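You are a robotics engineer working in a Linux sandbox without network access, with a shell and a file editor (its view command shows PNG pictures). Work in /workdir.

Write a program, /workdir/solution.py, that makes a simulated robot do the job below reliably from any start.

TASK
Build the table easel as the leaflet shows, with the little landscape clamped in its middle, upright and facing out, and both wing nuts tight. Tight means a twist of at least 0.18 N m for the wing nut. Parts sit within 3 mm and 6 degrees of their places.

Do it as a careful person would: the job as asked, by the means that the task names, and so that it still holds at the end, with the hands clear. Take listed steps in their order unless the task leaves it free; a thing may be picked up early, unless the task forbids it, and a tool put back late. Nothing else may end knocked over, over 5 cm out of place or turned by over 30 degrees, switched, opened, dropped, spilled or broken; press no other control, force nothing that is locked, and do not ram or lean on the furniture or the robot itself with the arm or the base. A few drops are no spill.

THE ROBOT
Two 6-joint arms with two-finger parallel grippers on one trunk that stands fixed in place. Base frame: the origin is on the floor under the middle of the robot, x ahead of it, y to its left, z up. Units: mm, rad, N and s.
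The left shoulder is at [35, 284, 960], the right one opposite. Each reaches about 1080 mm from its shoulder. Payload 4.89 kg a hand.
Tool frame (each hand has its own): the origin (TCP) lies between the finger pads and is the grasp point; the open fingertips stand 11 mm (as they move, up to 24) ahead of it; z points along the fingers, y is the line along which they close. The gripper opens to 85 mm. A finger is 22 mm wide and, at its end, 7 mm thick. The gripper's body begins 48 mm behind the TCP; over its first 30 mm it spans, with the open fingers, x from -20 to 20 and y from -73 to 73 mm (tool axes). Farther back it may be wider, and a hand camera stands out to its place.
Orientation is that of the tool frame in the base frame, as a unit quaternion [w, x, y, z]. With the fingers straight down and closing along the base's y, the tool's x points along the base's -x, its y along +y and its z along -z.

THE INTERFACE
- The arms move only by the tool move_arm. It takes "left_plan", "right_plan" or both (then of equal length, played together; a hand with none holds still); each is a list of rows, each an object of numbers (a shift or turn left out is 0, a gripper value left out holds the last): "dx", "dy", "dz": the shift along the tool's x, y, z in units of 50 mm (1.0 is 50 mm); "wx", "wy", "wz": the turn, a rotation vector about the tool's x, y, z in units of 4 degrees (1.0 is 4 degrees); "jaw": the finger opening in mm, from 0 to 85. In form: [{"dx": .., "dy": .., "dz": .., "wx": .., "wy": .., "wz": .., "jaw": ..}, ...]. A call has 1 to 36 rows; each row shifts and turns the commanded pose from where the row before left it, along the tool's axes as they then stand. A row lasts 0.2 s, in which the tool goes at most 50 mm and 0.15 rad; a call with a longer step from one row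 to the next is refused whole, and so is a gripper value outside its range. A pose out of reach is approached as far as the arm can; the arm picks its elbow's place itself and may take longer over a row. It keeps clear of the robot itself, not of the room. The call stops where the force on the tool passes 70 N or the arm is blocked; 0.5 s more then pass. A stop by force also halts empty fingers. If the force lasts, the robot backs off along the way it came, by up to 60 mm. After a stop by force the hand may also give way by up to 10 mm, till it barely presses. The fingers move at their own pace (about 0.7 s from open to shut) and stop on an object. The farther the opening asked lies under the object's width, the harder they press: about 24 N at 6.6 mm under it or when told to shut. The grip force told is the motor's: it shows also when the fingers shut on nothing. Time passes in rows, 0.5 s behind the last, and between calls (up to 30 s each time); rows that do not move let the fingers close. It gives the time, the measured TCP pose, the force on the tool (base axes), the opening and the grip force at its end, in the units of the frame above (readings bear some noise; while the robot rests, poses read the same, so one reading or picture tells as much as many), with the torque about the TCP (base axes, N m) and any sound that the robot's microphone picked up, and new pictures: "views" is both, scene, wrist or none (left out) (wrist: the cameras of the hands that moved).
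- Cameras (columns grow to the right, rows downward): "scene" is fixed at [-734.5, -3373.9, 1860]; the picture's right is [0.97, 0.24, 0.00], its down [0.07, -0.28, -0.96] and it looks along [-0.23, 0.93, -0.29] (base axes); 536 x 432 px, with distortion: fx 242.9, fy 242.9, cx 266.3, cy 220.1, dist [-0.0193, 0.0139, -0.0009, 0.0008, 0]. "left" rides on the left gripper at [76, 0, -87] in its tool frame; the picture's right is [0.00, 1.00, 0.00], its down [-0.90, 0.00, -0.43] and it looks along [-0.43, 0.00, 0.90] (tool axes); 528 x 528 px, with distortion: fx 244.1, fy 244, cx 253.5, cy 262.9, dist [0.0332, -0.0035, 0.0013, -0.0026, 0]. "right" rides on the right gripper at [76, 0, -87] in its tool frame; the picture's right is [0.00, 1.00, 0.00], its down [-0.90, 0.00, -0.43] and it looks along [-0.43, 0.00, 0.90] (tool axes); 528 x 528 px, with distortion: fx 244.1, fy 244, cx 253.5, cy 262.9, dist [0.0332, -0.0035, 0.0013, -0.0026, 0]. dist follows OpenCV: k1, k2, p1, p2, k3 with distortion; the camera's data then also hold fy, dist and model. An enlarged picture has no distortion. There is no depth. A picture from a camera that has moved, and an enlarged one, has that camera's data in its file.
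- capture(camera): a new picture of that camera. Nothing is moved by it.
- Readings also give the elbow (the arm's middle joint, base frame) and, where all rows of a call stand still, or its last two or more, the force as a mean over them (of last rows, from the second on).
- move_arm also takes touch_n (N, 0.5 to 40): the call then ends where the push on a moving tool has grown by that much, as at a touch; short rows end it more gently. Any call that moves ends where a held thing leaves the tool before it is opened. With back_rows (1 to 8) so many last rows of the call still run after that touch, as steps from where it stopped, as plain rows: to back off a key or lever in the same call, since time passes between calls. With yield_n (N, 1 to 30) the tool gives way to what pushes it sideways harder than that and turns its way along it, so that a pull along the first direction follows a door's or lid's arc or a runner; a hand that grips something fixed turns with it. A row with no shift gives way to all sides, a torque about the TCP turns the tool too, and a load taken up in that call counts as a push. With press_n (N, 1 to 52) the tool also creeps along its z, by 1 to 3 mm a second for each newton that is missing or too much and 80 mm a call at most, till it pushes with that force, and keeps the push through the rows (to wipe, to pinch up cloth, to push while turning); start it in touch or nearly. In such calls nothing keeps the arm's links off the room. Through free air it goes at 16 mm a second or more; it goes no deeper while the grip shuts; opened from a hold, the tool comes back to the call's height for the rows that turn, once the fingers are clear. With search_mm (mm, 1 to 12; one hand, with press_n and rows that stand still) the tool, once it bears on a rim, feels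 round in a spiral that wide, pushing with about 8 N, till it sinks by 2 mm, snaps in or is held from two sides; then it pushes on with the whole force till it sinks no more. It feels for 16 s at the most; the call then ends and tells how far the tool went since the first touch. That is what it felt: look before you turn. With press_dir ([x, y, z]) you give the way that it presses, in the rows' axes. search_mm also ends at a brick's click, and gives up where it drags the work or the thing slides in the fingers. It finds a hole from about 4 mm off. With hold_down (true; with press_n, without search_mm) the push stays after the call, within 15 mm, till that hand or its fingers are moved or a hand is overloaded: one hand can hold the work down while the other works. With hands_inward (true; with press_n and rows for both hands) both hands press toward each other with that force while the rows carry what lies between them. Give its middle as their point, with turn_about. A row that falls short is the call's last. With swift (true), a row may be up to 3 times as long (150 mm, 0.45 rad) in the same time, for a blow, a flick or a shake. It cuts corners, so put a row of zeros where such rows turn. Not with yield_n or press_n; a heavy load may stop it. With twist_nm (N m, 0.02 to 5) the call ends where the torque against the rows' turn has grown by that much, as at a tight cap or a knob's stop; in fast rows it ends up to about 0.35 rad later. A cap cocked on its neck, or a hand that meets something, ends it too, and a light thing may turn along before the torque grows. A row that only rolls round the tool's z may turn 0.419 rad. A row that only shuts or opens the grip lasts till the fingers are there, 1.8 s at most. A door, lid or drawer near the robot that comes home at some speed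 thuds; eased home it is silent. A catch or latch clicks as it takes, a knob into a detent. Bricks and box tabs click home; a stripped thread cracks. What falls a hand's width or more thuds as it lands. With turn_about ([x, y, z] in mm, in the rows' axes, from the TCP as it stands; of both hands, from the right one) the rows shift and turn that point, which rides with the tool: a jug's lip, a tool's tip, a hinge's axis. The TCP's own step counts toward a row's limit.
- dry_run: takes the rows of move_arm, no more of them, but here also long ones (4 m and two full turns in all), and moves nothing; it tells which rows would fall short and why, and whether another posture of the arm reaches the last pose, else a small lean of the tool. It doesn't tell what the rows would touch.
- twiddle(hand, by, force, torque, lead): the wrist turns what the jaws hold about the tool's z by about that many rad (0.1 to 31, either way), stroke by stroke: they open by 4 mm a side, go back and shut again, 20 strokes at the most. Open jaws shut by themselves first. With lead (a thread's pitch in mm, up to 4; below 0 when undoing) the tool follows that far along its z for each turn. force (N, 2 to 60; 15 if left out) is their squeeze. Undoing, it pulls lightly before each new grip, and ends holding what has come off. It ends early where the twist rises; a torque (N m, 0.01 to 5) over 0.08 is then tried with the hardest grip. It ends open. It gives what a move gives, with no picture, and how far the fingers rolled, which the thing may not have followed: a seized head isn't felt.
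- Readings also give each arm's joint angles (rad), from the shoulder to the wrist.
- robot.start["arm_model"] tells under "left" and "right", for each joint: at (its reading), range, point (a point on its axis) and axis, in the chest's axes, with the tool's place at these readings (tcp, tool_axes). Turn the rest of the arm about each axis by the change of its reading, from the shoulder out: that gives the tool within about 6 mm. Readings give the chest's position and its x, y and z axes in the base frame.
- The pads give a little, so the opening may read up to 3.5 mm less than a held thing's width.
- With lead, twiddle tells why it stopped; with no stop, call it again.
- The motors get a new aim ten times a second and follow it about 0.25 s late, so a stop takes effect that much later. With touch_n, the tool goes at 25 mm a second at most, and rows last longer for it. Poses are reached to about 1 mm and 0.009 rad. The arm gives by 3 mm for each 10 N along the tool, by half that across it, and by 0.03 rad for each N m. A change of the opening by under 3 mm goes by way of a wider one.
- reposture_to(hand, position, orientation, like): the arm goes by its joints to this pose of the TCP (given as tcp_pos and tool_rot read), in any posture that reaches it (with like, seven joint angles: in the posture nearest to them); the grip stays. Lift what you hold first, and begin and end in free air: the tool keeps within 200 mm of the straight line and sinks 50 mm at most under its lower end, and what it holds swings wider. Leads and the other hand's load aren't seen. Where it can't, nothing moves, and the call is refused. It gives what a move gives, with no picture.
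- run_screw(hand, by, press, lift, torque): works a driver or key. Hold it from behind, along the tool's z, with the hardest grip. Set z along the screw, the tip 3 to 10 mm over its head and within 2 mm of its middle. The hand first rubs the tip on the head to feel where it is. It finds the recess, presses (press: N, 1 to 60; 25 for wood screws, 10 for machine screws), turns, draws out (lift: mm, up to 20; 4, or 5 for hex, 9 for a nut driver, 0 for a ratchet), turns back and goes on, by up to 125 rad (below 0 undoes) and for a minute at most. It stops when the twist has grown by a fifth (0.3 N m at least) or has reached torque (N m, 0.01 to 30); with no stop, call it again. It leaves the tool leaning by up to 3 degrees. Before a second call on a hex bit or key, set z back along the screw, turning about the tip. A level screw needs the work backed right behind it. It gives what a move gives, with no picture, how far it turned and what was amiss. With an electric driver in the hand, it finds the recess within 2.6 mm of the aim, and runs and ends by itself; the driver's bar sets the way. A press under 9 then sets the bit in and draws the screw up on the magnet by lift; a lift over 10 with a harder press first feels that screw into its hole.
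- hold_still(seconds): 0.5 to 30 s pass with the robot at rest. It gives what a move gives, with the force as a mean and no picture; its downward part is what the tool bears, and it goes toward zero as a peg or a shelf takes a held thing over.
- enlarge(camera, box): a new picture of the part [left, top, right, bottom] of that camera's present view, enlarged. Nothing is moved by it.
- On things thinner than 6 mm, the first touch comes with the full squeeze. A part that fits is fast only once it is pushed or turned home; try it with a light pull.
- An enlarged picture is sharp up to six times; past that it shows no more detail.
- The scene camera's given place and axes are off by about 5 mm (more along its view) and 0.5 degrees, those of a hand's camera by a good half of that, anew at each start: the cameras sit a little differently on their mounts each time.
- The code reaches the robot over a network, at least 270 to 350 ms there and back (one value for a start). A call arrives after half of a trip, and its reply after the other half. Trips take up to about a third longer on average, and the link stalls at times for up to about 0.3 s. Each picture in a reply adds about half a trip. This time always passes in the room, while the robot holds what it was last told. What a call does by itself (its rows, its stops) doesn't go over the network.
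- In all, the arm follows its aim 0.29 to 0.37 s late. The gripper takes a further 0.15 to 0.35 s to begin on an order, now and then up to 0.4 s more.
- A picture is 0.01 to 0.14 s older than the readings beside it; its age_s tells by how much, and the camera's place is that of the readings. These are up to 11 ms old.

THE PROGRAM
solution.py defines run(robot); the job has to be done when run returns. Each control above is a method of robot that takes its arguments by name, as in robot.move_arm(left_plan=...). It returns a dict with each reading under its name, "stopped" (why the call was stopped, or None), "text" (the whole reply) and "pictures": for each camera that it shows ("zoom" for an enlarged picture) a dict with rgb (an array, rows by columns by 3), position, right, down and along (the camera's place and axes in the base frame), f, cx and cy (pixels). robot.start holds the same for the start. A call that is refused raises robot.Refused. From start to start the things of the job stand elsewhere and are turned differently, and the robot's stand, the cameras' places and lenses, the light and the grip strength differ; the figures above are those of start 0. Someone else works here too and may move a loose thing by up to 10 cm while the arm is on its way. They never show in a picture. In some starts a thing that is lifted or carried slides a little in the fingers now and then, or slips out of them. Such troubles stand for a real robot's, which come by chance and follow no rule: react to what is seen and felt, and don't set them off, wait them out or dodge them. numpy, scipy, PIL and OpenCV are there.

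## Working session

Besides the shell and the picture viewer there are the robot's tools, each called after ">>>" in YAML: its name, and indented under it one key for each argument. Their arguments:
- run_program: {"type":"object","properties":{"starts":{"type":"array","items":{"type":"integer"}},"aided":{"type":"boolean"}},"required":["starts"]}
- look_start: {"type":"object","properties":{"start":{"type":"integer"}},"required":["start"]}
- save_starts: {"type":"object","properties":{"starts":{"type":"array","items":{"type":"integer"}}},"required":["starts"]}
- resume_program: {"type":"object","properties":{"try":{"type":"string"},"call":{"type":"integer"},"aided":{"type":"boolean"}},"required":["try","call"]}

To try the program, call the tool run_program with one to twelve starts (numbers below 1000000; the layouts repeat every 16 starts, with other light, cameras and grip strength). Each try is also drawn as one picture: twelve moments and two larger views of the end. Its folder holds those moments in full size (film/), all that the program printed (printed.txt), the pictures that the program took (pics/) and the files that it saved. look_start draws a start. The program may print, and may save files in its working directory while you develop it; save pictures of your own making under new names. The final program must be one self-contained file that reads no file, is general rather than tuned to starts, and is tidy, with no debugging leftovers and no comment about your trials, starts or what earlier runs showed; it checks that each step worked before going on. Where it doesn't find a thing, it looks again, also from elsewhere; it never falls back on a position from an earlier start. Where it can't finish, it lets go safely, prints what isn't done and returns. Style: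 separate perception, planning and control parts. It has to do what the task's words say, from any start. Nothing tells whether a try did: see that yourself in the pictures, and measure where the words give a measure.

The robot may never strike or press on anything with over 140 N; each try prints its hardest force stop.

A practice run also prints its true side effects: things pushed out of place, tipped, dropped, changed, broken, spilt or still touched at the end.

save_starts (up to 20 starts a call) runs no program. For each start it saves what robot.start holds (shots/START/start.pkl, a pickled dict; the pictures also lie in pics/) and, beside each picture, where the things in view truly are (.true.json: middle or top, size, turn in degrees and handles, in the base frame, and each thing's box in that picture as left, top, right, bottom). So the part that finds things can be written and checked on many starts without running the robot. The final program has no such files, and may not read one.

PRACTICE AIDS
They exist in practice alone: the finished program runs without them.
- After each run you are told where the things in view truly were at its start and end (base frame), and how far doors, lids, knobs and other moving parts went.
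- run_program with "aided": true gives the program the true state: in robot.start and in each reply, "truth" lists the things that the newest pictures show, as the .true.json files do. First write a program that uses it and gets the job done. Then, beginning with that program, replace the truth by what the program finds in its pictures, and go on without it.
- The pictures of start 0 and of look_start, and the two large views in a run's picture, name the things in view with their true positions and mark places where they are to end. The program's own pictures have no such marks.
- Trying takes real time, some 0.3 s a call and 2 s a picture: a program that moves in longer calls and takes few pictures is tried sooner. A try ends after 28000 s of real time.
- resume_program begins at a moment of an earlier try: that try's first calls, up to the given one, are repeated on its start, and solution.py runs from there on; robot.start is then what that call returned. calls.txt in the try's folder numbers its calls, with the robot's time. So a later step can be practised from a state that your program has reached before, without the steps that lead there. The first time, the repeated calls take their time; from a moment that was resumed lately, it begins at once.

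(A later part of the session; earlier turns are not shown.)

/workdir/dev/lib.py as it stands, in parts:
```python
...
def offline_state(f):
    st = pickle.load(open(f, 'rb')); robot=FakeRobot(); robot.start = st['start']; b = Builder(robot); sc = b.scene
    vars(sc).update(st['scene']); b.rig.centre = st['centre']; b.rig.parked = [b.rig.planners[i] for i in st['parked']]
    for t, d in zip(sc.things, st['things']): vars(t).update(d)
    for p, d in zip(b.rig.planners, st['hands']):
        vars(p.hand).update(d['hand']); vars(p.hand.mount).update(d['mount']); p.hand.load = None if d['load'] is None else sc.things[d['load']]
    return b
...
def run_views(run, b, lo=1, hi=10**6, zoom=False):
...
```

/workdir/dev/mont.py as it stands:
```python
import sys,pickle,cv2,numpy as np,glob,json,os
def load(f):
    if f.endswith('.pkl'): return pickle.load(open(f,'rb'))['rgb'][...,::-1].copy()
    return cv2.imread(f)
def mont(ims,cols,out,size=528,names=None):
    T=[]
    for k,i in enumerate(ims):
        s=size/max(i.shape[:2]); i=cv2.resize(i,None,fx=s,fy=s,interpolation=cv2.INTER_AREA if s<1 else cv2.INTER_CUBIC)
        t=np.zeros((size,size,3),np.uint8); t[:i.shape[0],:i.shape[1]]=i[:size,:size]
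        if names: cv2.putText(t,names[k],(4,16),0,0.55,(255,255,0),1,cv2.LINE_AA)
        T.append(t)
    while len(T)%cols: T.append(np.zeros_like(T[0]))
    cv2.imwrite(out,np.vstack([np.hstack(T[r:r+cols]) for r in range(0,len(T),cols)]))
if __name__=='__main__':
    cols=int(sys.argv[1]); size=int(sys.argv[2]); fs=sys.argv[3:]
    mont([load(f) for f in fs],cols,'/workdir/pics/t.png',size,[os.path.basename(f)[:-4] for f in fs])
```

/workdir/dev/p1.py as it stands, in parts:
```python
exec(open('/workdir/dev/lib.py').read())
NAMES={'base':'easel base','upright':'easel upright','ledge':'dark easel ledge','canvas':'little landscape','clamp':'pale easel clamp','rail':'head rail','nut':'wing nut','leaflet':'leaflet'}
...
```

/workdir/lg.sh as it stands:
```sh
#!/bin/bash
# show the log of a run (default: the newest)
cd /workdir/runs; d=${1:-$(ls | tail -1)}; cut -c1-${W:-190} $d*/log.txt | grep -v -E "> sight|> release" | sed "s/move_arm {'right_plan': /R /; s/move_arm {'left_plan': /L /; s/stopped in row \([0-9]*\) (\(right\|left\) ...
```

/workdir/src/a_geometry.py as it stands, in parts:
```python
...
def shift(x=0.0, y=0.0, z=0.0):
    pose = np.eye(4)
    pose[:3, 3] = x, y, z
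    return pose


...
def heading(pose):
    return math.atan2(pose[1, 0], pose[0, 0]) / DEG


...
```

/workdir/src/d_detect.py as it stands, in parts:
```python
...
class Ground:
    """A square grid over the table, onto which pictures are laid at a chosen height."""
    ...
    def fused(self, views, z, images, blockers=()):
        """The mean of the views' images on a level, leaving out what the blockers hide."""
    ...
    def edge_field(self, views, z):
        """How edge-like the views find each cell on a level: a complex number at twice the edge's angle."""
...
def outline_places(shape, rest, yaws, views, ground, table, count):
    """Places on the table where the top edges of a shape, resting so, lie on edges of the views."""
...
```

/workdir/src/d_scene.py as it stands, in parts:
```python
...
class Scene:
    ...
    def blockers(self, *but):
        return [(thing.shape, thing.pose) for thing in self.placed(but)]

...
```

View /workdir/pics/t.png

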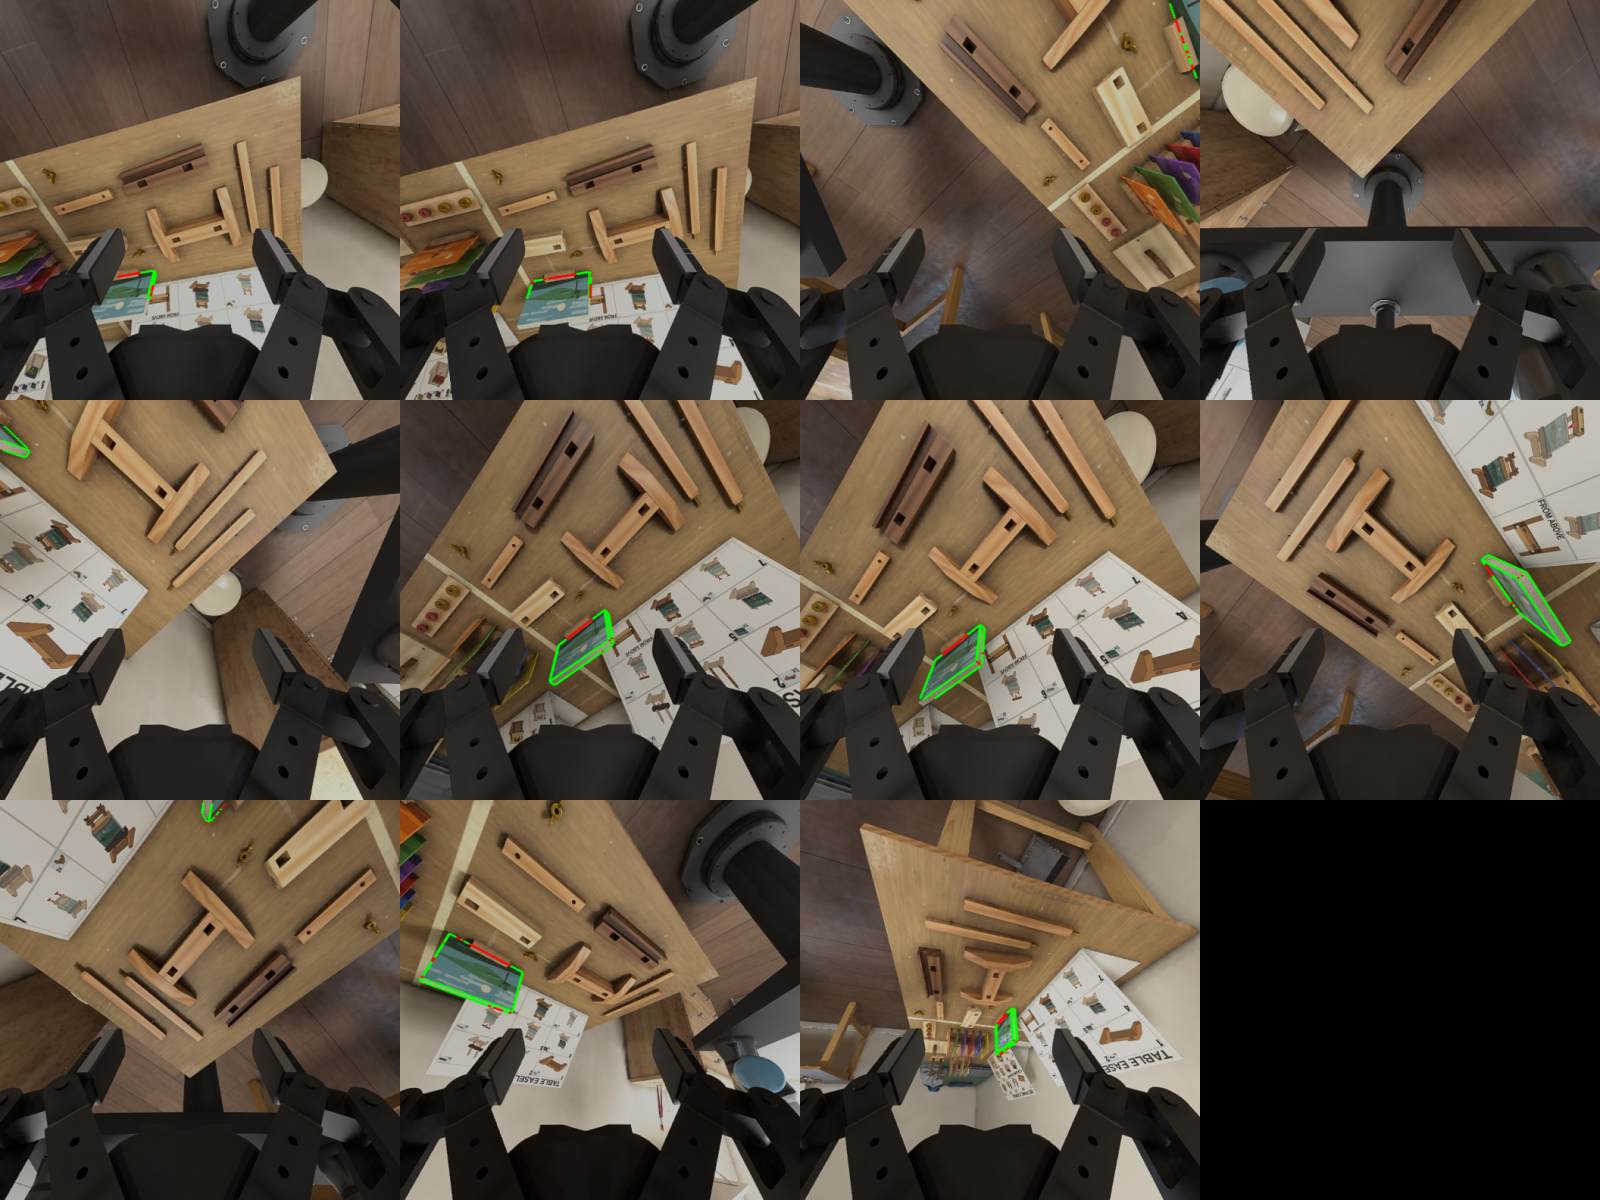

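```bash
cd /workdir && export OMP_NUM_THREADS=1 && cat > dev/x.py <<'EOF'
exec(open('/workdir/dev/lib.py').read())
run='021_start12'
b=offline_state(f'/workdir/runs/{run}/state_30.pkl'); sc=b.scene
V=run_views(run,b); print(len(V))
sc.canvas.pose=None
g=Ground(np.r_[b.rig.centre[:2],sc.table],560)
for p in outline_places(sc.canvas.shape,shift(z=6),np.arange(0,180,2.5),V,g,sc.table,12): print(p[:3,3],round(heading(p)))
f=g.edge_field(V,sc.table+135.5)
im=np.uint8(np.clip(np.abs(f)*400,0,255))
im2=np.uint8(255*g.fused(V,sc.table+70,map(painted,V),sc.blockers(sc.canvas)))
mont([np.dstack([x[::-1]]*3) for x in (im,im2)],2,'/workdir/pics/t.png',600)
EOF
python3 dev/x.py; cat src/e_planning.py
```

```text
11
[1009.     29.05  719.64] 42
[666.5   61.55 719.64] 138
[809.   -78.45 719.64] 130
[954.   -35.95 719.64] 132
[ 971.5  -408.45  719.64] 138
[634.   -20.95 719.64] 138
[ 814.   -328.45  719.64] 138
[ 774.   -363.45  719.64] 145
[899.   129.05 719.64] 110
[856.5  -23.45 719.64] 135
[ 879.   -143.45  719.64] 48
[ 929.   -283.45  719.64] 130


# ======================================================================================
# Planning, part 1: the arms' kinematics, clearances and routes.
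# ======================================================================================

POINTING_DOWN = np.diag([1.0, -1.0, -1.0, 1.0])


def chain(a, b, count, radius):
    """Spheres (x, y, z, radius) from a to b, for one pair of points or a batch of them."""
    a, b = np.asarray(a, float), np.asarray(b, float)
    centres = np.stack([a + (b - a) * k for k in np.linspace(0, 1, count)], axis=-2)
    return np.concatenate([centres, np.full(centres.shape[:-1] + (1,), float(radius))], axis=-1)


@functools.lru_cache(maxsize=64)
def hand_spheres(opening):
    """The gripper and its camera as spheres in the tool frame."""
    tip, pad = fingertip_reach(opening), opening / 2
    spheres = [chain((0, 0, -120), (0, 0, -180), 4, 41), chain((0, -20, -67), (0, 20, -67), 3, 21),
               chain((0, -20, -90), (0, 20, -90), 3, 26), chain((-46, 0, -95), (-46, 0, -110), 2, 17),
               chain((82, 0, -100), (82, 0, -100), 1, 22), chain((45, 0, -117), (62, 0, -109), 2, 11)]
    for side in (-1, 1):
        spheres.append(chain((-7.5, side * (pad + 3.5), tip - 3.7), (7.5, side * (pad + 3.5), tip - 3.7), 4, 3.7))
        for x in (-1, 1):
            spheres += [chain((5 * x, side * (pad + 7), tip - 15), (5 * x, side * (pad + 7), tip - 35), 3, 7),
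                        chain((6 * x, side * (pad + 23), tip - 47), (6 * x, side * 58, tip - 98), 5, 10),
                        chain((11 * x, side * (pad + 9), tip - 45), (11 * x, side * 15, -75), 3, 9)]
    return np.vstack(spheres)


@functools.lru_cache(maxsize=None)
def shape_spheres(shape):
    """Points all over a part, as spheres of no size."""
    points = np.vstack([shape.corners, shape.points])
    _, picked = np.unique(np.rint(points / 14), axis=0, return_index=True)
    return np.c_[points[picked], np.zeros(len(picked))]


def carried(poses, spheres):
    """Spheres given in a moving frame, at each of its poses."""
    centres = np.einsum("nij,kj->nki", poses[:, :3, :3], spheres[:, :3]) + poses[:, None, :3, 3]
    return np.concatenate([centres, np.broadcast_to(spheres[:, 3:], centres.shape[:2] + (1,))], axis=2)


def sphere_gaps(a, b):
    """For each step, the least gap between two sets of spheres."""
    p, q = a[..., :3], b[..., :3].swapaxes(1, 2)
    squares = (p * p).sum(axis=2, keepdims=True) + (q * q).sum(axis=1, keepdims=True) - 2 * p @ q
    return ((np.sqrt(np.abs(squares)) - b[:, None, :, 3]).min(axis=2) - a[..., 3]).min(axis=1)


class Kinematics:
    """One six-joint arm, in the posture with its elbow up and its wrist outward."""

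    def __init__(self, model, chest):
        points, axes = np.array(model["point"]) + chest, np.array(model["axis"])
        across = axes[1]
        self.foot, self.side = points[0], np.sign(axes[0][2])
        self.upper = np.linalg.norm(np.cross(points[3] - points[1], across))
        self.fore = np.linalg.norm(np.cross(points[4] - points[3], across))
        self.offset = abs((points[5] - points[0]) @ across)
        self.link = abs((points[6] - points[5]) @ axes[5])
        self.hand = abs((np.array(model["tcp"]) + chest - points[5]) @ axes[6])
        self.limits = np.delete(np.array(model["range"]), 2, axis=0) + (0.04, -0.04)
        self.limits[2] = 0.22, 2.76
        self.limits[4] = 0.45, 2.48

    def forward(self, joints):
        """Tool poses and the spheres of the links, for a batch of joint angles."""
        q = np.atleast_2d(joints).T[:, :, None]
        out = np.hstack([np.cos(q[0]), np.sin(self.side * q[0]), 0 * q[0]])
        inward = self.side * np.cross(UP, out)
        elbow = self.foot + self.upper * (np.sin(q[1]) * out + np.cos(q[1]) * UP)
        start = elbow + self.fore * (np.sin(q[1] + q[2]) * out + np.cos(q[1] + q[2]) * UP)
        pitch = q[1] + q[2] - q[3]
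        link = np.cos(pitch) * out - np.sin(pitch) * UP
        z = -(np.cos(pitch) * UP + np.sin(pitch) * out) * np.sin(q[4]) + inward * np.cos(q[4])
        x = -link * np.cos(q[5]) - np.cross(z, link) * np.sin(self.side * q[5])
        second = start + self.offset * inward
        third = second + self.link * link
        poses = np.tile(np.eye(4), (len(z), 1, 1))
        poses[:, :3] = np.stack([x, np.cross(z, x), z, third + self.hand * z], axis=2)
        foot = self.foot + 0 * out
        trunk = np.hstack([chain(foot - 130 * UP, foot, 3, 68),
                           chain(foot + 138 * inward, elbow + 138 * inward, 7, 60),
                           chain(elbow, elbow + 70 * inward, 2, 62)])
        wrist = np.hstack([chain(start - 15 * inward, second, 4, 46), chain(second - 20 * link, third, 4, 46),
                           chain(third - 20 * z, third + 35 * z, 2, 45)])
        return poses, trunk, chain(elbow, start, 9, 46), wrist

    def tool(self, joints):
        return self.forward(joints)[0][0]

    def spheres(self, joints):
        """The whole arm, roughly, with its hand and camera."""
        poses, *links = self.forward(joints)
        hand = np.vstack([chain((0, 0, -20), (0, 0, -140), 3, 70), (82, 0, -100, 25)])
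        return np.vstack([link[0] for link in links] + [carried(poses, hand)[0]])

    def solve(self, pose):
        """The joint angles for a tool pose, or None where it is out of reach."""
        x, z = pose[:3, 0], pose[:3, 2]
        third = pose[:3, 3] - self.hand * z - self.foot
        radius = math.hypot(third[0], third[1])
        if radius < self.offset + 25:
            return None
        bearing = math.atan2(third[1], third[0]) - self.side * math.asin(self.offset / radius)
        out = np.array([math.cos(bearing), math.sin(bearing), 0.0])
        swing = math.acos(np.clip(self.side * (out[0] * z[1] - out[1] * z[0]), -1, 1))
        pitch = math.atan2(-z @ out, -z[2])
        link = math.cos(pitch) * out - math.sin(pitch) * UP
        ahead, high = (third - self.link * link) @ out, (third - self.link * link)[2]
        bend = (ahead ** 2 + high ** 2 - self.upper ** 2 - self.fore ** 2) / (2 * self.upper * self.fore)
        if abs(bend) > 1:
            return None
        elbow = math.acos(bend)
        shoulder = math.atan2(ahead, high) - math.atan2(self.fore * math.sin(elbow), self.upper + self.fore * bend)
        roll = self.side * math.atan2(pose[:3, 1] @ link, -x @ link)
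        joints = np.array([self.side * bearing, shoulder, elbow, shoulder + elbow - pitch, swing, roll])
        return joints if ((joints >= self.limits[:, 0]) & (joints <= self.limits[:, 1])).all() else None

    def trace(self, poses):
        """Joint angles for a row of close tool poses, as far as the arm can follow them."""
        joints = []
        for pose in poses:
            solved = self.solve(pose)
            if solved is None or joints and np.abs(solved - joints[-1]).max() > 0.5:
                break
            joints.append(solved)
        return np.array(joints)


def between(a, b, step, angle):
    """Poses from a to b, both included, at most a step (mm) and an angle (degrees) apart."""
    twist = pose_twist(inv(a) @ b)
    count = max(1, math.ceil(np.linalg.norm(twist[:3]) / step), math.ceil(np.linalg.norm(twist[3:]) / DEG / angle))
    return [a @ twist_pose(twist * k / count) for k in range(count + 1)]


def through(poses, step, angle):
    """Poses along straight moves through these poses."""
    return poses[:1] + [pose for a, b in zip(poses, poses[1:]) for pose in between(a, b, step, angle)[1:]]


class Planner:
    """Clearances and routes for one arm, among the things of the scene and the other arm."""

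    STAND = Solid(box_corners((-140, 160), (-530, 530), (745, 797)))
    MAST = chain((-40, 0, 820), (-40, 0, 1560), 12, 60)
    MARGIN = 22.0
    FOLDED = (-0.2, 1.6, 1.4, math.pi / 2)
    PARKED = np.array([-0.5, -0.3, 1.1, 0.8, math.pi / 2, 0.0])
    SWEEP = np.array([1, 1, 0.6, 0.5, 0.4, 0.2])    # about how far the hand goes with each joint, in m

    def __init__(self, hand, other, scene):
        self.hand, self.other, self.scene = hand, other, scene
        self.arm = hand.arm

    def clearance(self, joints, opening, load=None, ignore=(), other_aside=False):
        """The least gap at each set of joint angles. The load is a (shape, pose in the hand) pair."""
        poses, trunk, forearm, wrist = self.arm.forward(joints)
        hand = carried(poses, hand_spheres(opening))
        if load is not None:
            hand = np.hstack([hand, carried(poses @ load[1], shape_spheres(load[0]))])
        moving = np.hstack([hand, wrist, forearm])
        whole = np.hstack([moving, trunk[:, 3:]])
        other = self.other.arm.spheres(self.PARKED if other_aside else self.other.joints)
        return np.min([self.scene.gaps(moving, ignore).min(axis=1),
                       (self.STAND.clearance(moving[..., :3]) - moving[..., 3]).min(axis=1) - 6,
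                       sphere_gaps(whole, self.MAST[None]),
                       sphere_gaps(whole, other[None]) - 35,
                       sphere_gaps(hand, np.hstack([trunk, forearm[:, :-1]])) - 30,
                       sphere_gaps(wrist, trunk) - 20], axis=0)

    def lowest(self, joints, opening):
        """The height of the lowest point of the hand and wrist."""
        poses, _, _, wrist = self.arm.forward(joints)
        spheres = np.hstack([carried(poses, hand_spheres(opening)), wrist])
        return (spheres[..., 2] - spheres[..., 3]).min()

    def exits(self, pose, room):
        """Ways out from a tool pose that close in on nothing, as (length, joint angles), shortest first.

        They lead back along the fingers or not, then up, and inward too where the reach demands it.
        """
        inward = unit((self.arm.foot - pose[:3, 3]) * (1, 1, 0))
        exits = {}
        for back, share in itertools.product((0, 72), (0.0, 0.3, 0.8)):
            corner = pose @ shift(z=-back)
            path = [pose @ shift(z=-step) for step in range(0, back, 12)]
            path += [shift(*(height * (UP + share * inward))) @ corner for height in range(0, 372, 12)]
            joints = self.arm.trace(path)
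            if len(joints):
                gaps = room(joints)
                clear = np.logical_and.accumulate(gaps >= min(gaps[0] - 2.0, self.MARGIN)).sum()
                for steps in (0, 4, 9, 15, 22, 30):
                    if back // 12 + steps < clear:
                        exits.setdefault(back + 12 * steps, joints[:back // 12 + steps + 1])
        return sorted(exits.items(), key=first)

    def route(self, goal, opening, load=None, ignore=()):
        """Joint angles along a clear way from where the arm is to a tool pose, or None."""
        room = functools.partial(self.clearance, opening=opening, load=load, ignore=ignore)
        starts = self.exits(self.hand.aim, room) or [(0, self.hand.joints[None])]
        ends = self.exits(goal, room)
        for (_, out), (_, back) in sorted(itertools.product(starts, ends), key=lambda pair: pair[0][0] + pair[1][0]):
            way = self.extended(out, back[-1], room)
            if way is not None:
                return np.vstack([way, back[-2::-1]])
        return self.detour([way for _, way in starts], [way for _, way in ends], room) if ends else None

    def extended(self, way, joints, room):
        """A way, led on to these joint angles, or None if that is not passable."""
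        link = np.linspace(way[-1], joints, 2 + int(np.abs((joints - way[-1]) * self.SWEEP).max() / 0.02))
        return np.vstack([way[:-1], link]) if self.passable(link, room) else None

    def detour(self, starts, ends, room):
        """A route by way of scattered postures, the nearest first: ways grow from both ends till two meet."""
        random = np.random.default_rng(0)
        a, b = starts[0][0], ends[0][0]
        folded = np.r_[(a[0] + b[0]) / 2, self.FOLDED, (a[5] + b[5]) / 2]
        stops = random.dirichlet((0.6, 0.6, 0.6), 700) @ np.array([a, b, folded]) + random.normal(0, 0.25, (700, 6))
        stops = np.clip(stops, *self.arm.limits.T)
        level = self.arm.forward(np.vstack([a, b, stops]))[0][:, 2, 2]
        stops = stops[level[2:] < level[:2].max() + 0.2]
        stops = stops[room(stops) > self.MARGIN + 10]
        for stop in sorted(stops, key=lambda stop: self.apart(a, stop) + self.apart(stop, b))[::2]:
            grown = []
            for ways in starts, ends:
                nearest = sorted(ways, key=lambda way: self.apart(way[-1], stop))[:2]
                way = next((way for way in (self.extended(way, stop, room) for way in nearest) if way is not None), None)
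                if way is not None:
                    ways.append(way)
                    grown.append(way)
            if len(grown) == 2:
                return self.shortened(np.vstack([grown[0], grown[1][-2::-1]]), room)
        return None

    def shortened(self, way, room):
        """A way with its needless bends cut off."""
        for share in (0.1, 0.25, 0.4, 0.55):
            start = int(share * len(way))
            for end in range(int(0.9 * len(way)), start + 4, -max(3, len(way) // 8)):
                cut = self.extended(way[:start + 1], way[end], room)
                if cut is not None:
                    way = np.vstack([cut, way[end + 1:]])
                    break
        return way

    def passable(self, joints, room):
        """Whether a way keeps the margin. Near its ends it may have less, but must not close in."""
        points = self.arm.forward(joints)[0][:, :3, 3]
        needed = np.full(len(joints), self.MARGIN)
        for point, gap in zip(points[[0, -1]], room(joints[[0, -1]])):
            needed = np.minimum(needed, gap - 2.0 + 0.15 * np.maximum(np.linalg.norm(points - point, axis=1) - 40, 0))
        return all((room(joints[k::4]) >= needed[k::4]).all() for k in (0, 2, 1, 3) if k < len(joints))

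    def view_pose(self, target, bearing, slant, distance):
        """A tool pose whose camera sees the target from this bearing, slanted from the vertical."""
        frame = turn("z", bearing) @ POINTING_DOWN @ turn("y", -max(0.0, slant - 20))
        way = apply(turn("z", bearing) @ turn("y", slant), UP)
        return shift(*(target + distance * way - apply(frame, self.hand.mount.camera[:3, 3]))) @ frame

    def view_poses(self, target, distances, slants, bearings=range(0, 360, 30)):
        """The clear ones of these view poses, as (tool pose, joint angles)."""
        poses = [self.view_pose(target, *spot) for spot in itertools.product(bearings, slants, distances)]
        solved = [(pose, q) for pose, q in ((pose, self.arm.solve(pose)) for pose in poses) if q is not None]
        if not solved:
            return []
        gaps = self.clearance([q for _, q in solved], 85.0, other_aside=True)
        return [pair for pair, gap in zip(solved, gaps) if gap > self.MARGIN]

    def apart(self, a, b):
        """A measure of how far the arm has to move between two sets of joint angles."""
        return float(np.abs(a - b) @ self.SWEEP)

    def travel(self, joints):
        return self.apart(self.hand.joints, joints)
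```

View /workdir/pics/t.png

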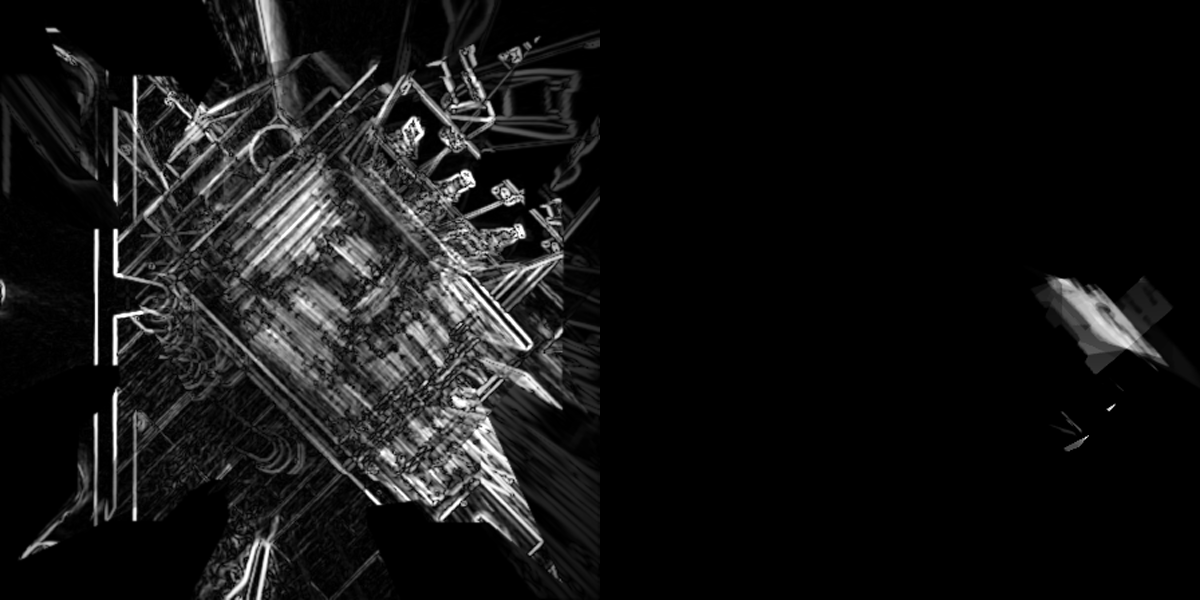

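```bash
cd /workdir && W=200 ./lg.sh 020_start5 | grep -v EXTRA | sed -n '/STATE 215/,$p' | cut -c1-170 | head -24; grep -l "left the tool\|slipped" runs/*/log.txt; grep -h -i "slip" runs/*/log.txt | sort | uniq -c; cat runs/020_start5/calls.txt | tail -8 | cut -c1-200; grep -h "fit .* moved" runs/02[01]*/log.txt | awk '{gsub(/\[|\]/," "); if ($2!="base" && ($4^2+$5^2+$6^2>16)) print}' | cut -c1-150 | head -20
```

```text
STATE 215
> mount canvas
< next_carry cpu 5 canvas right cost 3.9 slant 30 open 32 RELAY [504.1 -21.5 719.3]
> approach canvas
 #216 t519 R 19} [32.0] tcp [901.8 -77.7 893.1] F [-1.3 -0.5 0.2] T [1. 3. -1.] gap 32.2 
 fit canvas moved [0.5 -1.2 0.1 0. 0. 0.1] agree 0.73 vs truth [-0.3 -1.2 -0.6] yaw 0.6 tilt 0.0/0
> grasp canvas
 #218 t521 R 1} tcp [904.5 -80.8 884.9] F [-0.1 -0.5 0.3] T [-1. -4. -3.] gap 32.2 
 #219 t524 R 9, touch_n: 5.0} tcp [915.2 -94.9 855.7] F [0.1 0.7 0. ] T [-1. 0. 0.] gap 32.2 
 #220 t525 R 1} [0.0] tcp [915.1 -94.7 855.7] F [-0.3 0. -0.1] T [-7. 1. -1.] gap 15.9 
 #221 t527 R 6} tcp [915.7 -94.5 895.3] F [0.6 -0.3 -0.5] T [1. -6. 0.] gap 15.9 
> set_down
 #222 t534 R 27} tcp [497. -17. 890.5] F [0.3 0.3 -0.4] T [-4. 4. -3.] gap 0.2 
TROUBLE the canvas slipped
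 truth landscape [508.0, -20.0, 785.0] yaw -30.0 tilt 0 foot 720.0
> relocate canvas
 #224 t536 R 6} tcp [497.1 -17.1 890.5] F [-0.2 0.3 0.1] T [-1. -1. 2.] gap 0.2 row1: the held thing left the tool; the commanded pose is now the me
lanner, centre, 2)
 File "solution.py", line 1790, in look_over
 return self.visit(planner, chosen, planner.hand.picture)
 ~~~~~~~~~~^^^^^^^^^^^^^^^^^^^^^^^^^^^^^^^^^^^^^^^
 File "solution.py", line 1681, in visit
 self.rig.go(planner, pose)
 ~~~~~~~~~~~^^^^^^^^^^^^^^^
runs/020_start0/log.txt
runs/020_start11/log.txt
runs/020_start5/log.txt
      1 TROUBLE the canvas slipped
      1 TROUBLE the clamp slipped
      1 TROUBLE the upright slipped
217 519.2 s enlarge
218 520.7 s move_arm
219 523.5 s move_arm
220 525.0 s move_arm
221 527.1 s move_arm
222 534.5 s move_arm
223 534.7 s capture
224 536.2 s move_arm
    fit upright moved    0.5 -10.4   1.5  -2.6  -0.    0.   agree 0.59 vs truth  1.1 0.3 0.5  yaw -0.3 tilt 11.7/10
    fit upright moved   0.4 -9.8  2.4 -2.  -0.   0.   agree 0.76 vs truth  2.  0.4 1.3  yaw -0.3 tilt 12.1/10
    fit upright moved   0.5 -9.8  2.3 -1.9 -0.   0.   agree 0.76 vs truth  2.3 0.4 1.2  yaw -0.3 tilt 12.2/10
    fit upright moved   0.7  4.5 -0.7  1.2 -0.   0.   agree 0.43 vs truth  1.8 0.5 0.4  yaw 0.3 tilt 14.7/13
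    fit upright moved   0.7 -1.4 -5.4 -2.8 -0.   0.   agree 0.66 vs truth  -2.4 -0.3 -3.7  yaw 0.3 tilt 11.5/13
    fit upright moved  -0.2 -4.6 -0.  -2.3  0.   0.   agree 0.67 vs truth  -1.4 -2.2  0.1  yaw -0.2 tilt 11.8/14
    fit upright moved  -0.2 -6.1 -0.4 -3.9  0.   0.   agree 0.70 vs truth  -3.2 -3.3 -0.1  yaw -0.2 tilt 10.7/14
    fit upright moved  -0.3 -6.1  0.1 -5.4  0.   0.   agree 0.76 vs truth  -6.1 -5.3  0.8  yaw -0.2 tilt 9.7/14
    fit upright moved   0.1  4.2  0.4  2.2 -0.   0.   agree 0.78 vs truth   0.9  0.2 -0.4  yaw -0.3 tilt 15.4/13
    fit upright moved   0.1  6.4  1.2  3.8 -0.   0.   agree 0.69 vs truth   2.6  0.2 -0.1  yaw -0.3 tilt 16.8/13
    fit upright moved   0.1  7.   1.   5.7 -0.   0.   agree 0.73 vs truth   6.1 -0.  -1.4  yaw -0.3 tilt 18.5/13
```

```bash
cd /workdir && W=200 ./lg.sh 020_start11 | grep -v EXTRA | grep -B12 -A16 "slipped" | cut -c1-170; W=200 ./lg.sh 020_start11 | grep -v EXTRA | grep -B9 -A8 -m1 "upright moved \[0.5 -10" | cut -c1-170;  W=200 ./lg.sh 020_start8 | grep -v EXTRA | grep -B9 -A8 -m1 "upright moved \[0.5 -10" | cut -c1-170
```

```text
 truth landscape [432.0, -449.0, 862.0] yaw -87.0 tilt 2 foot 797.0
STATE 147
> mount clamp
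< next_carry cpu 1 clamp right cost 2.1 slant 0 open 67 
> approach clamp
 #148 t409 R 16} [67.0] tcp [459.6 -717.7 790.4] F [0.7 -0.4 0. ] T [2. 4. -4.] gap 67.0 
 fit clamp moved [0.2 -1. 0.3 0. 0. 0. ] agree 0.95 vs truth [-0.4 -0.1 0.2] yaw -0.1 tilt 0.0/0
> grasp clamp
 #150 t411 R 1} tcp [459.8 -716.8 782.5] F [0.1 -0.4 -0.4] T [-3. 1. -3.] gap 67.0 
 #151 t414 R 10, touch_n: 5.0} tcp [457. -714.8 746. ] F [-0.6 0.8 -0.1] T [1. -1. -1.] gap 67.0 
 #152 t416 R 1} [0.0] tcp [456.9 -714.8 746.1] F [0.2 -0.6 2.4] T [-12. -2. -1.] gap 53.0 
 #153 t419 R 6} tcp [455.6 -715.3 785.6] F [0.5 1. 0.5] T [-1. -1. -3.] gap 0.1 row6: the held thing left the tool; the commanded pose is now the me
TROUBLE the clamp slipped
 truth clamp [467.0, -714.0, 732.0] yaw -75.0 tilt 0 foot 720.0
> relocate clamp
 #155 t422 R 8} tcp [447.3 -702.4 964.5] F [0.4 -0.4 0.1] T [-2. -1. 0.] gap 0.1 
 #157 t427 R 13} tcp [386.7 -830.7 910.4] F [-0.3 -0.1 0.4] T [-2. 0. 6.] gap 0.1 
 fit clamp moved [0. 0. 0. 0. 0. 0.] agree 0.00 vs truth [-24.6 265.5 200.3] yaw -12.4 tilt 0.0/0
< find cpu 2 []
< next_carry cpu 1 clamp right cost 2.1 slant 0 open 67 
> approach clamp
 #159 t434 R 11} [67.0] tcp [466.6 -715.4 790.3] F [-1.7 0.3 -0.3] T [-1. -3. -4.] gap 67.0 
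 fit clamp moved [-0.4 -0.4 0.5 0. 0. 0.1] agree 0.96 vs truth [-0.5 -0.9 0.4] yaw -0.0 tilt 0.0/0
> grasp clamp
 #161 t436 R 1} tcp [466.6 -715.2 781.8] F [-0.5 -0.4 -1.1] T [3. 4. -1.] gap 67.0 
 #162 t439 R 10, touch_n: 5.0} tcp [466.4 -715.6 745.3] F [-0.3 -0.3 -0.4] T [-2. 1. 1.] gap 67.0 
 #163 t442 R 1} [0.0] tcp [466.4 -715.5 745.3] F [-0.3 -0.4 0.5] T [-2. 1. -2.] gap 52.6 
 #164 t444 R 6} tcp [467.7 -714.2 786.5] F [-0.4 0.3 -0.6] T [1. 1. -2.] gap 52.6 
> insert
 #62 t191 R 9} [36.0] tcp [480.5 -244.1 758.5] F [0. -0.4 0.2] T [-1. 2. 2.] gap 36.1 
 fit upright moved [-0.1 0.3 -0.4 0. 0.1 0. ] agree 0.72 vs truth [-0.9 0.1 0.1] yaw 0.3 tilt 90.0/90
> grasp upright
 #64 t193 R 1} tcp [472.9 -245.6 755.4] F [-0.3 0.5 0.2] T [-1. 0. 0.] gap 36.1 
 #65 t196 R 9, touch_n: 5.0} tcp [441.8 -251.7 741.6] F [0.1 -0.5 -0.4] T [1. -2. -1.] gap 36.1 
 #66 t198 R 1} [0.0] tcp [441.8 -251.6 741.6] F [0.1 -0.2 -0.5] T [2. 0. -3.] gap 19.8 
 #67 t200 R 6} tcp [442.1 -251.7 781.1] F [0.6 0.2 0.8] T [-1. -5. 0.] gap 19.8 
> insert
 #68 t206 R 22} tcp [468.4 -366.4 975. ] F [0.7 -0.1 -0.1] T [3. -1. -3.] gap 19.8 
 fit upright moved [0.5 -10.4 1.5 -2.6 -0. 0. ] agree 0.59 vs truth [1.1 0.3 0.5] yaw -0.3 tilt 11.7/10
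 fit upright moved [0.4 -9.8 2.4 -2. -0. 0. ] agree 0.76 vs truth [2. 0.4 1.3] yaw -0.3 tilt 12.1/10
 fit upright moved [0.5 -9.8 2.3 -1.9 -0. 0. ] agree 0.76 vs truth [2.3 0.4 1.2] yaw -0.3 tilt 12.2/10
 fit base moved [-0.1 -0.7 0. 0. 0. -0.1] agree 0.91 vs truth [-0.4 0.2 0.1] yaw -0.2 tilt 0.0/0
 #71 t209 R 2} tcp [462.6 -367.1 962.5] F [0.2 0.2 -0.5] T [-3. -3. -2.] gap 19.8 
> enter
 #72 t216 R 29, touch_n: 10.0} tcp [430.2 -392.5 945.9] F [1.3 0.4 -0.7] T [21. -14. 4.] gap 19.8 
> lower
 #73 t218 R 7, touch_n: 8.0} tcp [429.4 -391.8 934.9] F [0.3 0.2 -3.6] T [3. 4. 5.] gap 19.8 row7: TOUCH 
```

```bash
cd /workdir && for s in 8 11; do W=200 ./lg.sh 020_start$s | grep -v EXTRA | sed -n '/> mount canvas/,/> mount nut/p' | sed -n '/> insert/,$p' | grep -v -E "> (grasp|approach|enter|lower)" | awk '/> mount/{skip=1; print} /> insert/{skip=0} !skip' | sed -E 's/ T \[[^]]*\]//; s/ t[0-9]+ / /' | cut -c1-135; done | head -120
```

```text
> insert
 #106 R 31} tcp [476.1 -504.3 954.9] F [-0.4 -0.5 -1.6] gap 16.0 
 fit canvas moved [2.8 0. 0.3 0. -0.6 0. ] agree 0.71 vs truth [0.2 0.1 0.2] yaw -0.0 tilt 0.5/0
 fit canvas moved [3.2 0. 0.3 -0. -0.8 -0. ] agree 0.71 vs truth [0.2 -0.1 0.2] yaw -0.0 tilt 0.7/0
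 fit canvas moved [3.3 0. 0.2 -0. -0.9 -0. ] agree 0.71 vs truth [0.2 -0.2 0.2] yaw -0.0 tilt 0.8/0
 fit base moved [0.4 0.7 0.1 0. 0. 0. ] agree 0.89 vs truth [0.3 0.4 0.6] yaw 0.2 tilt 0.0/0
 fit ledge moved [0. 0.1 0.1 0.1 -0. 0.1] agree 0.79 vs truth [0.5 -0.1 0.2] yaw 0.1 tilt 0.2/1
 #109 R 3} tcp [502.7 -504.3 944.5] F [0.4 0.2 -1.3] gap 16.0 
 #110 R 12, touch_n: 3.0} tcp [503.8 -505.5 932.9] F [0.9 -0.2 -0.7] gap 16.0 
 #111 R 13, touch_n: 5.0} tcp [504.3 -505.6 926.1] F [0.3 -0.1 1.5] gap 16.0 row10: TOUCH 
 #112 R 1} [32.0] tcp [504.3 -505.6 926.1] F [0.7 -0.2 -0.4] gap 32.0 
 #113 R 6} tcp [502.9 -506.5 971.6] F [-0.2 0.5 0.1] gap 32.0 
 fit base moved [0.2 0.1 -0. 0. 0. 0. ] agree 0.86 vs truth [0.4 0.1 0.5] yaw 0.2 tilt 0.0/0
 fit canvas moved [0.3 -0.3 0. 1.3 0. -0.2] agree 0.81 vs truth [0.4 -0.5 0.7] yaw -0.1 tilt 1.5/1
 truth base [524.0, -506.0, 741.0] yaw -91.0 tilt 0 foot 720.0
 truth landscape [502.0, -506.0, 862.0] yaw -91.0 tilt 1 foot 797.0
STATE 115
> mount clamp
> insert
 #123 R 36} tcp [546.6 -549.8 1219.9] F [-0.3 -1.1 -1. ] gap 52.7 
 #124 R 15} tcp [517.2 -506.8 1028.7] F [-0.2 -0.8 -0.7] gap 52.7 
 fit clamp moved [-0.2 0.1 -0. 0. -0.1 0. ] agree 0.96 vs truth [0.4 -0.3 1.6] yaw -0.0 tilt 0.3/1
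 fit base moved [0.1 -0.1 0. 0. 0. -0. ] agree 0.95 vs truth [0.3 0. 0.6] yaw 0.1 tilt 0.0/0
 fit canvas moved [-0.1 -0.1 -0. -0.1 -0.1 -0.1] agree 0.80 vs truth [0.4 -0.4 0.7] yaw -0.2 tilt 1.4/1
 fit upright moved [-0. 0. 0. 0. 0. 0.] agree 0.00 vs truth [-0.1 0. 0.4] yaw 0.1 tilt 0.2/0
 fit upright moved [0. 0. 0. 0. 0. 0.] agree 0.00 vs truth [1.5 -0.6 -0.5] yaw 0.1 tilt 0.3/0
 #127 R 1} tcp [513.3 -505.7 1022.4] F [-1.1 0.7 -0.1] gap 52.7 
 #128 R 13, touch_n: 3.0} tcp [512.7 -505. 1011.7] F [-0.7 -0.6 -0.9] gap 52.7 
 #129 R 21, touch_n: 8.0} tcp [511.9 -505.2 948.7] F [1.5 0.7 -0.3] gap 52.7 
 #130 R 10, touch_n: 5.0} tcp [512.7 -505.4 944.8] F [0.9 0.5 0.7] gap 52.7 row8: TOUCH 
 #131 R 1} [67.0] tcp [512.7 -505.4 944.8] F [0.1 -0.4 0.8] gap 67.3 
 #132 R 6} tcp [511.3 -504.5 988.8] F [0.4 -0.6 -0.3] gap 67.3 
 fit base moved [0. 0.1 -0. 0. 0. 0. ] agree 0.84 vs truth [0.4 -0. 0.5] yaw 0.1 tilt 0.0/0
 fit clamp moved [-0.4 -0.8 0.2 0.2 0. 0. ] agree 0.94 vs truth [-0.1 0.1 0.1] yaw 0.2 tilt 0.2/0
 truth base [524.0, -506.0, 741.0] yaw -91.0 tilt 0 foot 720.0
 truth clamp [513.0, -506.0, 933.0] yaw -92.0 tilt 0 foot 921.0
STATE 134
> mount rail
> insert
 #142 R 36} tcp [512.8 -559.9 1094.2] F [-0.1 1.1 0.4] gap 24.1 
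 #143 R 11} tcp [500.8 -506.8 1034.9] F [-0.1 -0.2 -0.8] gap 24.1 
 fit rail moved [-0.1 -0. 0.7 -0. 0. 0. ] agree 0.96 vs truth [-0.4 -0.2 1.5] yaw 0.3 tilt 0.1/0
 fit base moved [-0.2 -0.2 -0. 0. 0. 0. ] agree 0.88 vs truth [0.2 0.2 0.5] yaw 0.1 tilt 0.0/0
 fit clamp moved [0.4 0.1 0. -0. 0. 0.1] agree 0.88 vs truth [-0.2 -0.1 0.1] yaw 0.3 tilt 0.2/0
 fit upright moved [-0. -0. -0. 0.2 -0.1 0. ] agree 0.65 vs truth [0.4 0.4 -0.7] yaw 0.1 tilt 0.4/0
 fit upright moved [0. -0. 0. 0. -0. -0.] agree 0.00 vs truth [0.4 -0.5 0.4] yaw 0.1 tilt 0.3/0
 #146 R 3} tcp [524. -504.7 1022.4] F [1.3 -0.2 0.2] gap 24.1 
 #147 R 13, touch_n: 3.0} tcp [521.4 -503.6 1011. ] F [1.2 -0.2 -0.7] gap 24.1 
 #148 R 4, touch_n: 8.0} tcp [523.1 -503.9 998.5] F [0.1 0.6 -0.5] gap 24.1 
 #149 R 9, touch_n: 5.0} tcp [523.7 -504. 996.3] F [-0.5 0. 0.8] gap 24.1 row7: TOUCH 
 #150 R 1} [40.0] tcp [523.7 -504. 996.3] F [0.2 -0.2 0.7] gap 40.0 
 #151 R 6} tcp [521.9 -502.6 1040.8] F [-0.5 0.4 -0.2] gap 40.0 
 fit base moved [0.2 0. -0. 0. 0. 0. ] agree 0.85 vs truth [0.2 -0.1 0.5] yaw 0.2 tilt 0.0/0
 fit rail moved [-0.1 -0.4 0. 0. 0. -0.2] agree 0.77 vs truth [-0.2 -1.5 0.3] yaw 0.2 tilt 0.0/0
 truth base [524.0, -506.0, 741.0] yaw -91.0 tilt 0 foot 720.0
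 truth rail [523.0, -504.0, 978.0] yaw 88.0 tilt 0 foot 971.0
STATE 153
> mount nut
> insert
 #137 R 27} tcp [405.7 -448.2 953.1] F [0.4 -0.4 -0.9] gap 15.9 
 fit canvas moved [0.9 -0.3 0.2 -0. -0.4 0. ] agree 0.55 vs truth [-0.4 -1.4 -0.2] yaw -0.4 tilt 0.5/0
 fit canvas moved [1.2 -0.3 0.3 -0. -0.6 0. ] agree 0.55 vs truth [-0.4 -1.6 -0.1] yaw -0.4 tilt 0.6/0
 fit canvas moved [1.2 -0.3 0.3 -0. -0.6 0. ] agree 0.68 vs truth [-0.4 -1.6 -0.1] yaw -0.4 tilt 0.6/0
 fit base moved [0.8 -0.3 0.1 0. 0. 0. ] agree 0.86 vs truth [-0.2 -1. 0.1] yaw -0.5 tilt 0.0/0
 fit ledge moved [-0. -0.6 0.1 0.3 -0. -0.1] agree 0.70 vs truth [-0.2 -1. -0.5] yaw -0.5 tilt 0.7/1
 #140 R 3} tcp [431. -449.6 944.9] F [0.6 0.7 -1.7] gap 15.9 
 #141 R 12, touch_n: 3.0} tcp [431.7 -451.2 934.3] F [0.2 0.3 -0.5] gap 15.9 
 #142 R 2, touch_n: 8.0} tcp [431.9 -450.5 930. ] F [0.3 0.1 -0.4] gap 15.9 
 #143 R 10, touch_n: 5.0} tcp [431.7 -449.9 926.4] F [-0.2 0.6 1.4] gap 15.9 row8: TOUCH 
 #144 R 1} [32.0] tcp [432.5 -450.2 926.4] F [-0.3 0.4 0.3] gap 31.8 
 #145 R 6} tcp [430.9 -451.7 970.5] F [0. 0. 0.] gap 31.8 
 fit base moved [0. 0.1 -0. 0. 0. 0. ] agree 0.83 vs truth [-0.1 -1. 0.1] yaw -0.4 tilt 0.0/0
 fit canvas moved [-0. -0.2 0. 0.7 0. 0. ] agree 0.81 vs truth [-0.9 -0.6 0. ] yaw -0.4 tilt 1.4/2
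 truth base [453.0, -447.0, 741.0] yaw -87.0 tilt 0 foot 720.0
 truth landscape [432.0, -449.0, 862.0] yaw -87.0 tilt 2 foot 797.0
STATE 147
> mount clamp
> insert
 #165 R 28} tcp [440.9 -449.6 1030.2] F [0.3 -0.3 1.1] gap 52.6 
 fit clamp moved [0.1 -0.3 0.2 0. 0.3 -0. ] agree 0.97 vs truth [-0.9 -0.5 0.5] yaw -0.2 tilt 0.2/0
 fit base moved [0.2 0.3 0. 0. 0. -0.1] agree 0.92 vs truth [0.2 -1.2 0.1] yaw -0.5 tilt 0.0/0
 fit canvas moved [-0.3 0. -0. 0.1 -0. -0. ] agree 0.81 vs truth [-0.7 -0.6 0. ] yaw -0.5 tilt 1.5/2
 fit upright moved [-0. 0. 0. 0. -0. 0.] agree 0.00 vs truth [1.4 -0. -1.1] yaw -0.5 tilt 0.3/0
 fit upright moved [0. 0. 0. 0. -0. 0.] agree 0.00 vs truth [1.2 -1.4 -1. ] yaw -0.6 tilt 0.3/0
 #168 R 1} tcp [444.8 -448.8 1023. ] F [0. -1.2 -0.7] gap 52.6 
 #169 R 12, touch_n: 3.0} tcp [444.2 -448.2 1012.5] F [0. -0.4 -0.7] gap 52.6 
 #170 R 21, touch_n: 8.0} tcp [444.2 -447.8 995.8] F [1.1 1.1 -0.4] gap 52.6 row9: TOUCH 
 #171 R 2} tcp [444.2 -448.1 999.5] F [-0.1 -0.3 -0.8] gap 52.6 
 #172 R 17, touch_n: 8.0} tcp [444.2 -449.4 950.4] F [-0.9 -0.2 -0.7] gap 52.6 
 #173 R 10, touch_n: 5.0} tcp [444.2 -448.7 947.7] F [-1. -0.5 1.1] gap 52.6 row8: TOUCH 
 #174 R 1} tcp [444.1 -448.4 950.7] F [-0.1 0.2 -1.1] gap 52.6 
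 #175 R 11, touch_n: 5.0} tcp [443.5 -449.3 947.6] F [-0.3 0.4 -0.5] gap 52.6 row8: TOUCH 
 #176 R 2} tcp [443.6 -448.4 949. ] F [-0.8 -0.4 -0.7] gap 52.6 
 #177 R 10, touch_n: 5.0} tcp [444.1 -449.2 947.5] F [-0.1 1.5 1.9] gap 52.6 row7: TOUCH 
 #178 R 2} tcp [444.5 -449.8 949.9] F [-0.5 1.8 -1.3] gap 52.6 
 #179 R 11, touch_n: 5.0} tcp [444.5 -449.5 947.4] F [-1.9 0.9 0.9] gap 52.6 row7: TOUCH 
 #180 R 1} [67.0] tcp [445.4 -450. 947.4] F [0.1 -0.2 -0.4] gap 67.4 
 #181 R 6} tcp [445.4 -448.9 992.6] F [0.4 0.6 -0.2] gap 67.4 
 fit base moved [-0.1 0. 0. 0. 0. 0. ] agree 0.76 vs truth [0.3 -1.2 0.1] yaw -0.5 tilt 0.0/0
 fit clamp moved [0.4 -1.9 0.2 0.4 0. -0.1] agree 0.89 vs truth [-0.1 -0.1 -0.4] yaw -0.5 tilt 0.4/2
 truth base [453.0, -447.0, 741.0] yaw -87.0 tilt 0 foot 720.0
 truth clamp [442.0, -449.0, 933.0] yaw -87.0 tilt 2 foot 920.0
STATE 183
> mount rail
> insert
 #191 R 36} tcp [455. -522.4 1080.1] F [-0.6 0.7 0.1] gap 24.1 
 #192 R 13} tcp [430. -450.3 1033.1] F [-0.2 -0.6 -0.4] gap 24.1 
 fit rail moved [0.9 -0.2 -1.4 -0. -0.5 0. ] agree 0.86 vs truth [-0.3 -0.9 2.3] yaw -0.4 tilt 0.6/0
 fit base moved [-0.2 0. 0. 0. 0. -0. ] agree 0.84 vs truth [0.3 -1. 0.1] yaw -0.5 tilt 0.0/0
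 fit clamp moved [0.2 0.1 0. -0. 0. 0. ] agree 0.74 vs truth [0.1 -0.2 -0.3] yaw -0.5 tilt 0.4/2
 fit upright moved [0. 0. 0. 0. 0. 0.] agree 0.00 vs truth [1.4 -0.8 -0.1] yaw -0.5 tilt 0.3/0
 fit upright moved [-0. -0. -0. 0.5 -0.1 -0. ] agree 0.76 vs truth [-0. -0.9 0. ] yaw -0.6 tilt 0.3/0
 #195 R 3} tcp [452.5 -444.7 1026.8] F [-0.5 0.2 -0.6] gap 24.1 
 #196 R 13, touch_n: 3.0} tcp [451. -445.5 1015.1] F [-0.2 -0.2 0.4] gap 24.1 
 #197 R 5, touch_n: 8.0} tcp [451.2 -445.5 1003.1] F [0.4 0.2 -0.7] gap 24.1 
 #198 R 10, touch_n: 5.0} tcp [451.9 -446. 1000.9] F [0.3 0. 2.1] gap 24.1 row7: TOUCH 
 #199 R 1} [40.0] tcp [451.9 -446. 1000.8] F [0.4 0.9 -0.6] gap 40.0 
 #200 R 6} tcp [451.5 -446.6 1045.7] F [0. -0.1 0.6] gap 40.0 
 fit base moved [0.1 0.2 -0. 0. 0. 0. ] agree 0.81 vs truth [0.4 -1.2 0.1] yaw -0.4 tilt 0.0/0
 fit rail moved [-0.5 -0.7 0.1 0. 0. 0.1] agree 0.78 vs truth [-0.7 -0.6 -0.1] yaw -0.3 tilt 0.1/0
```

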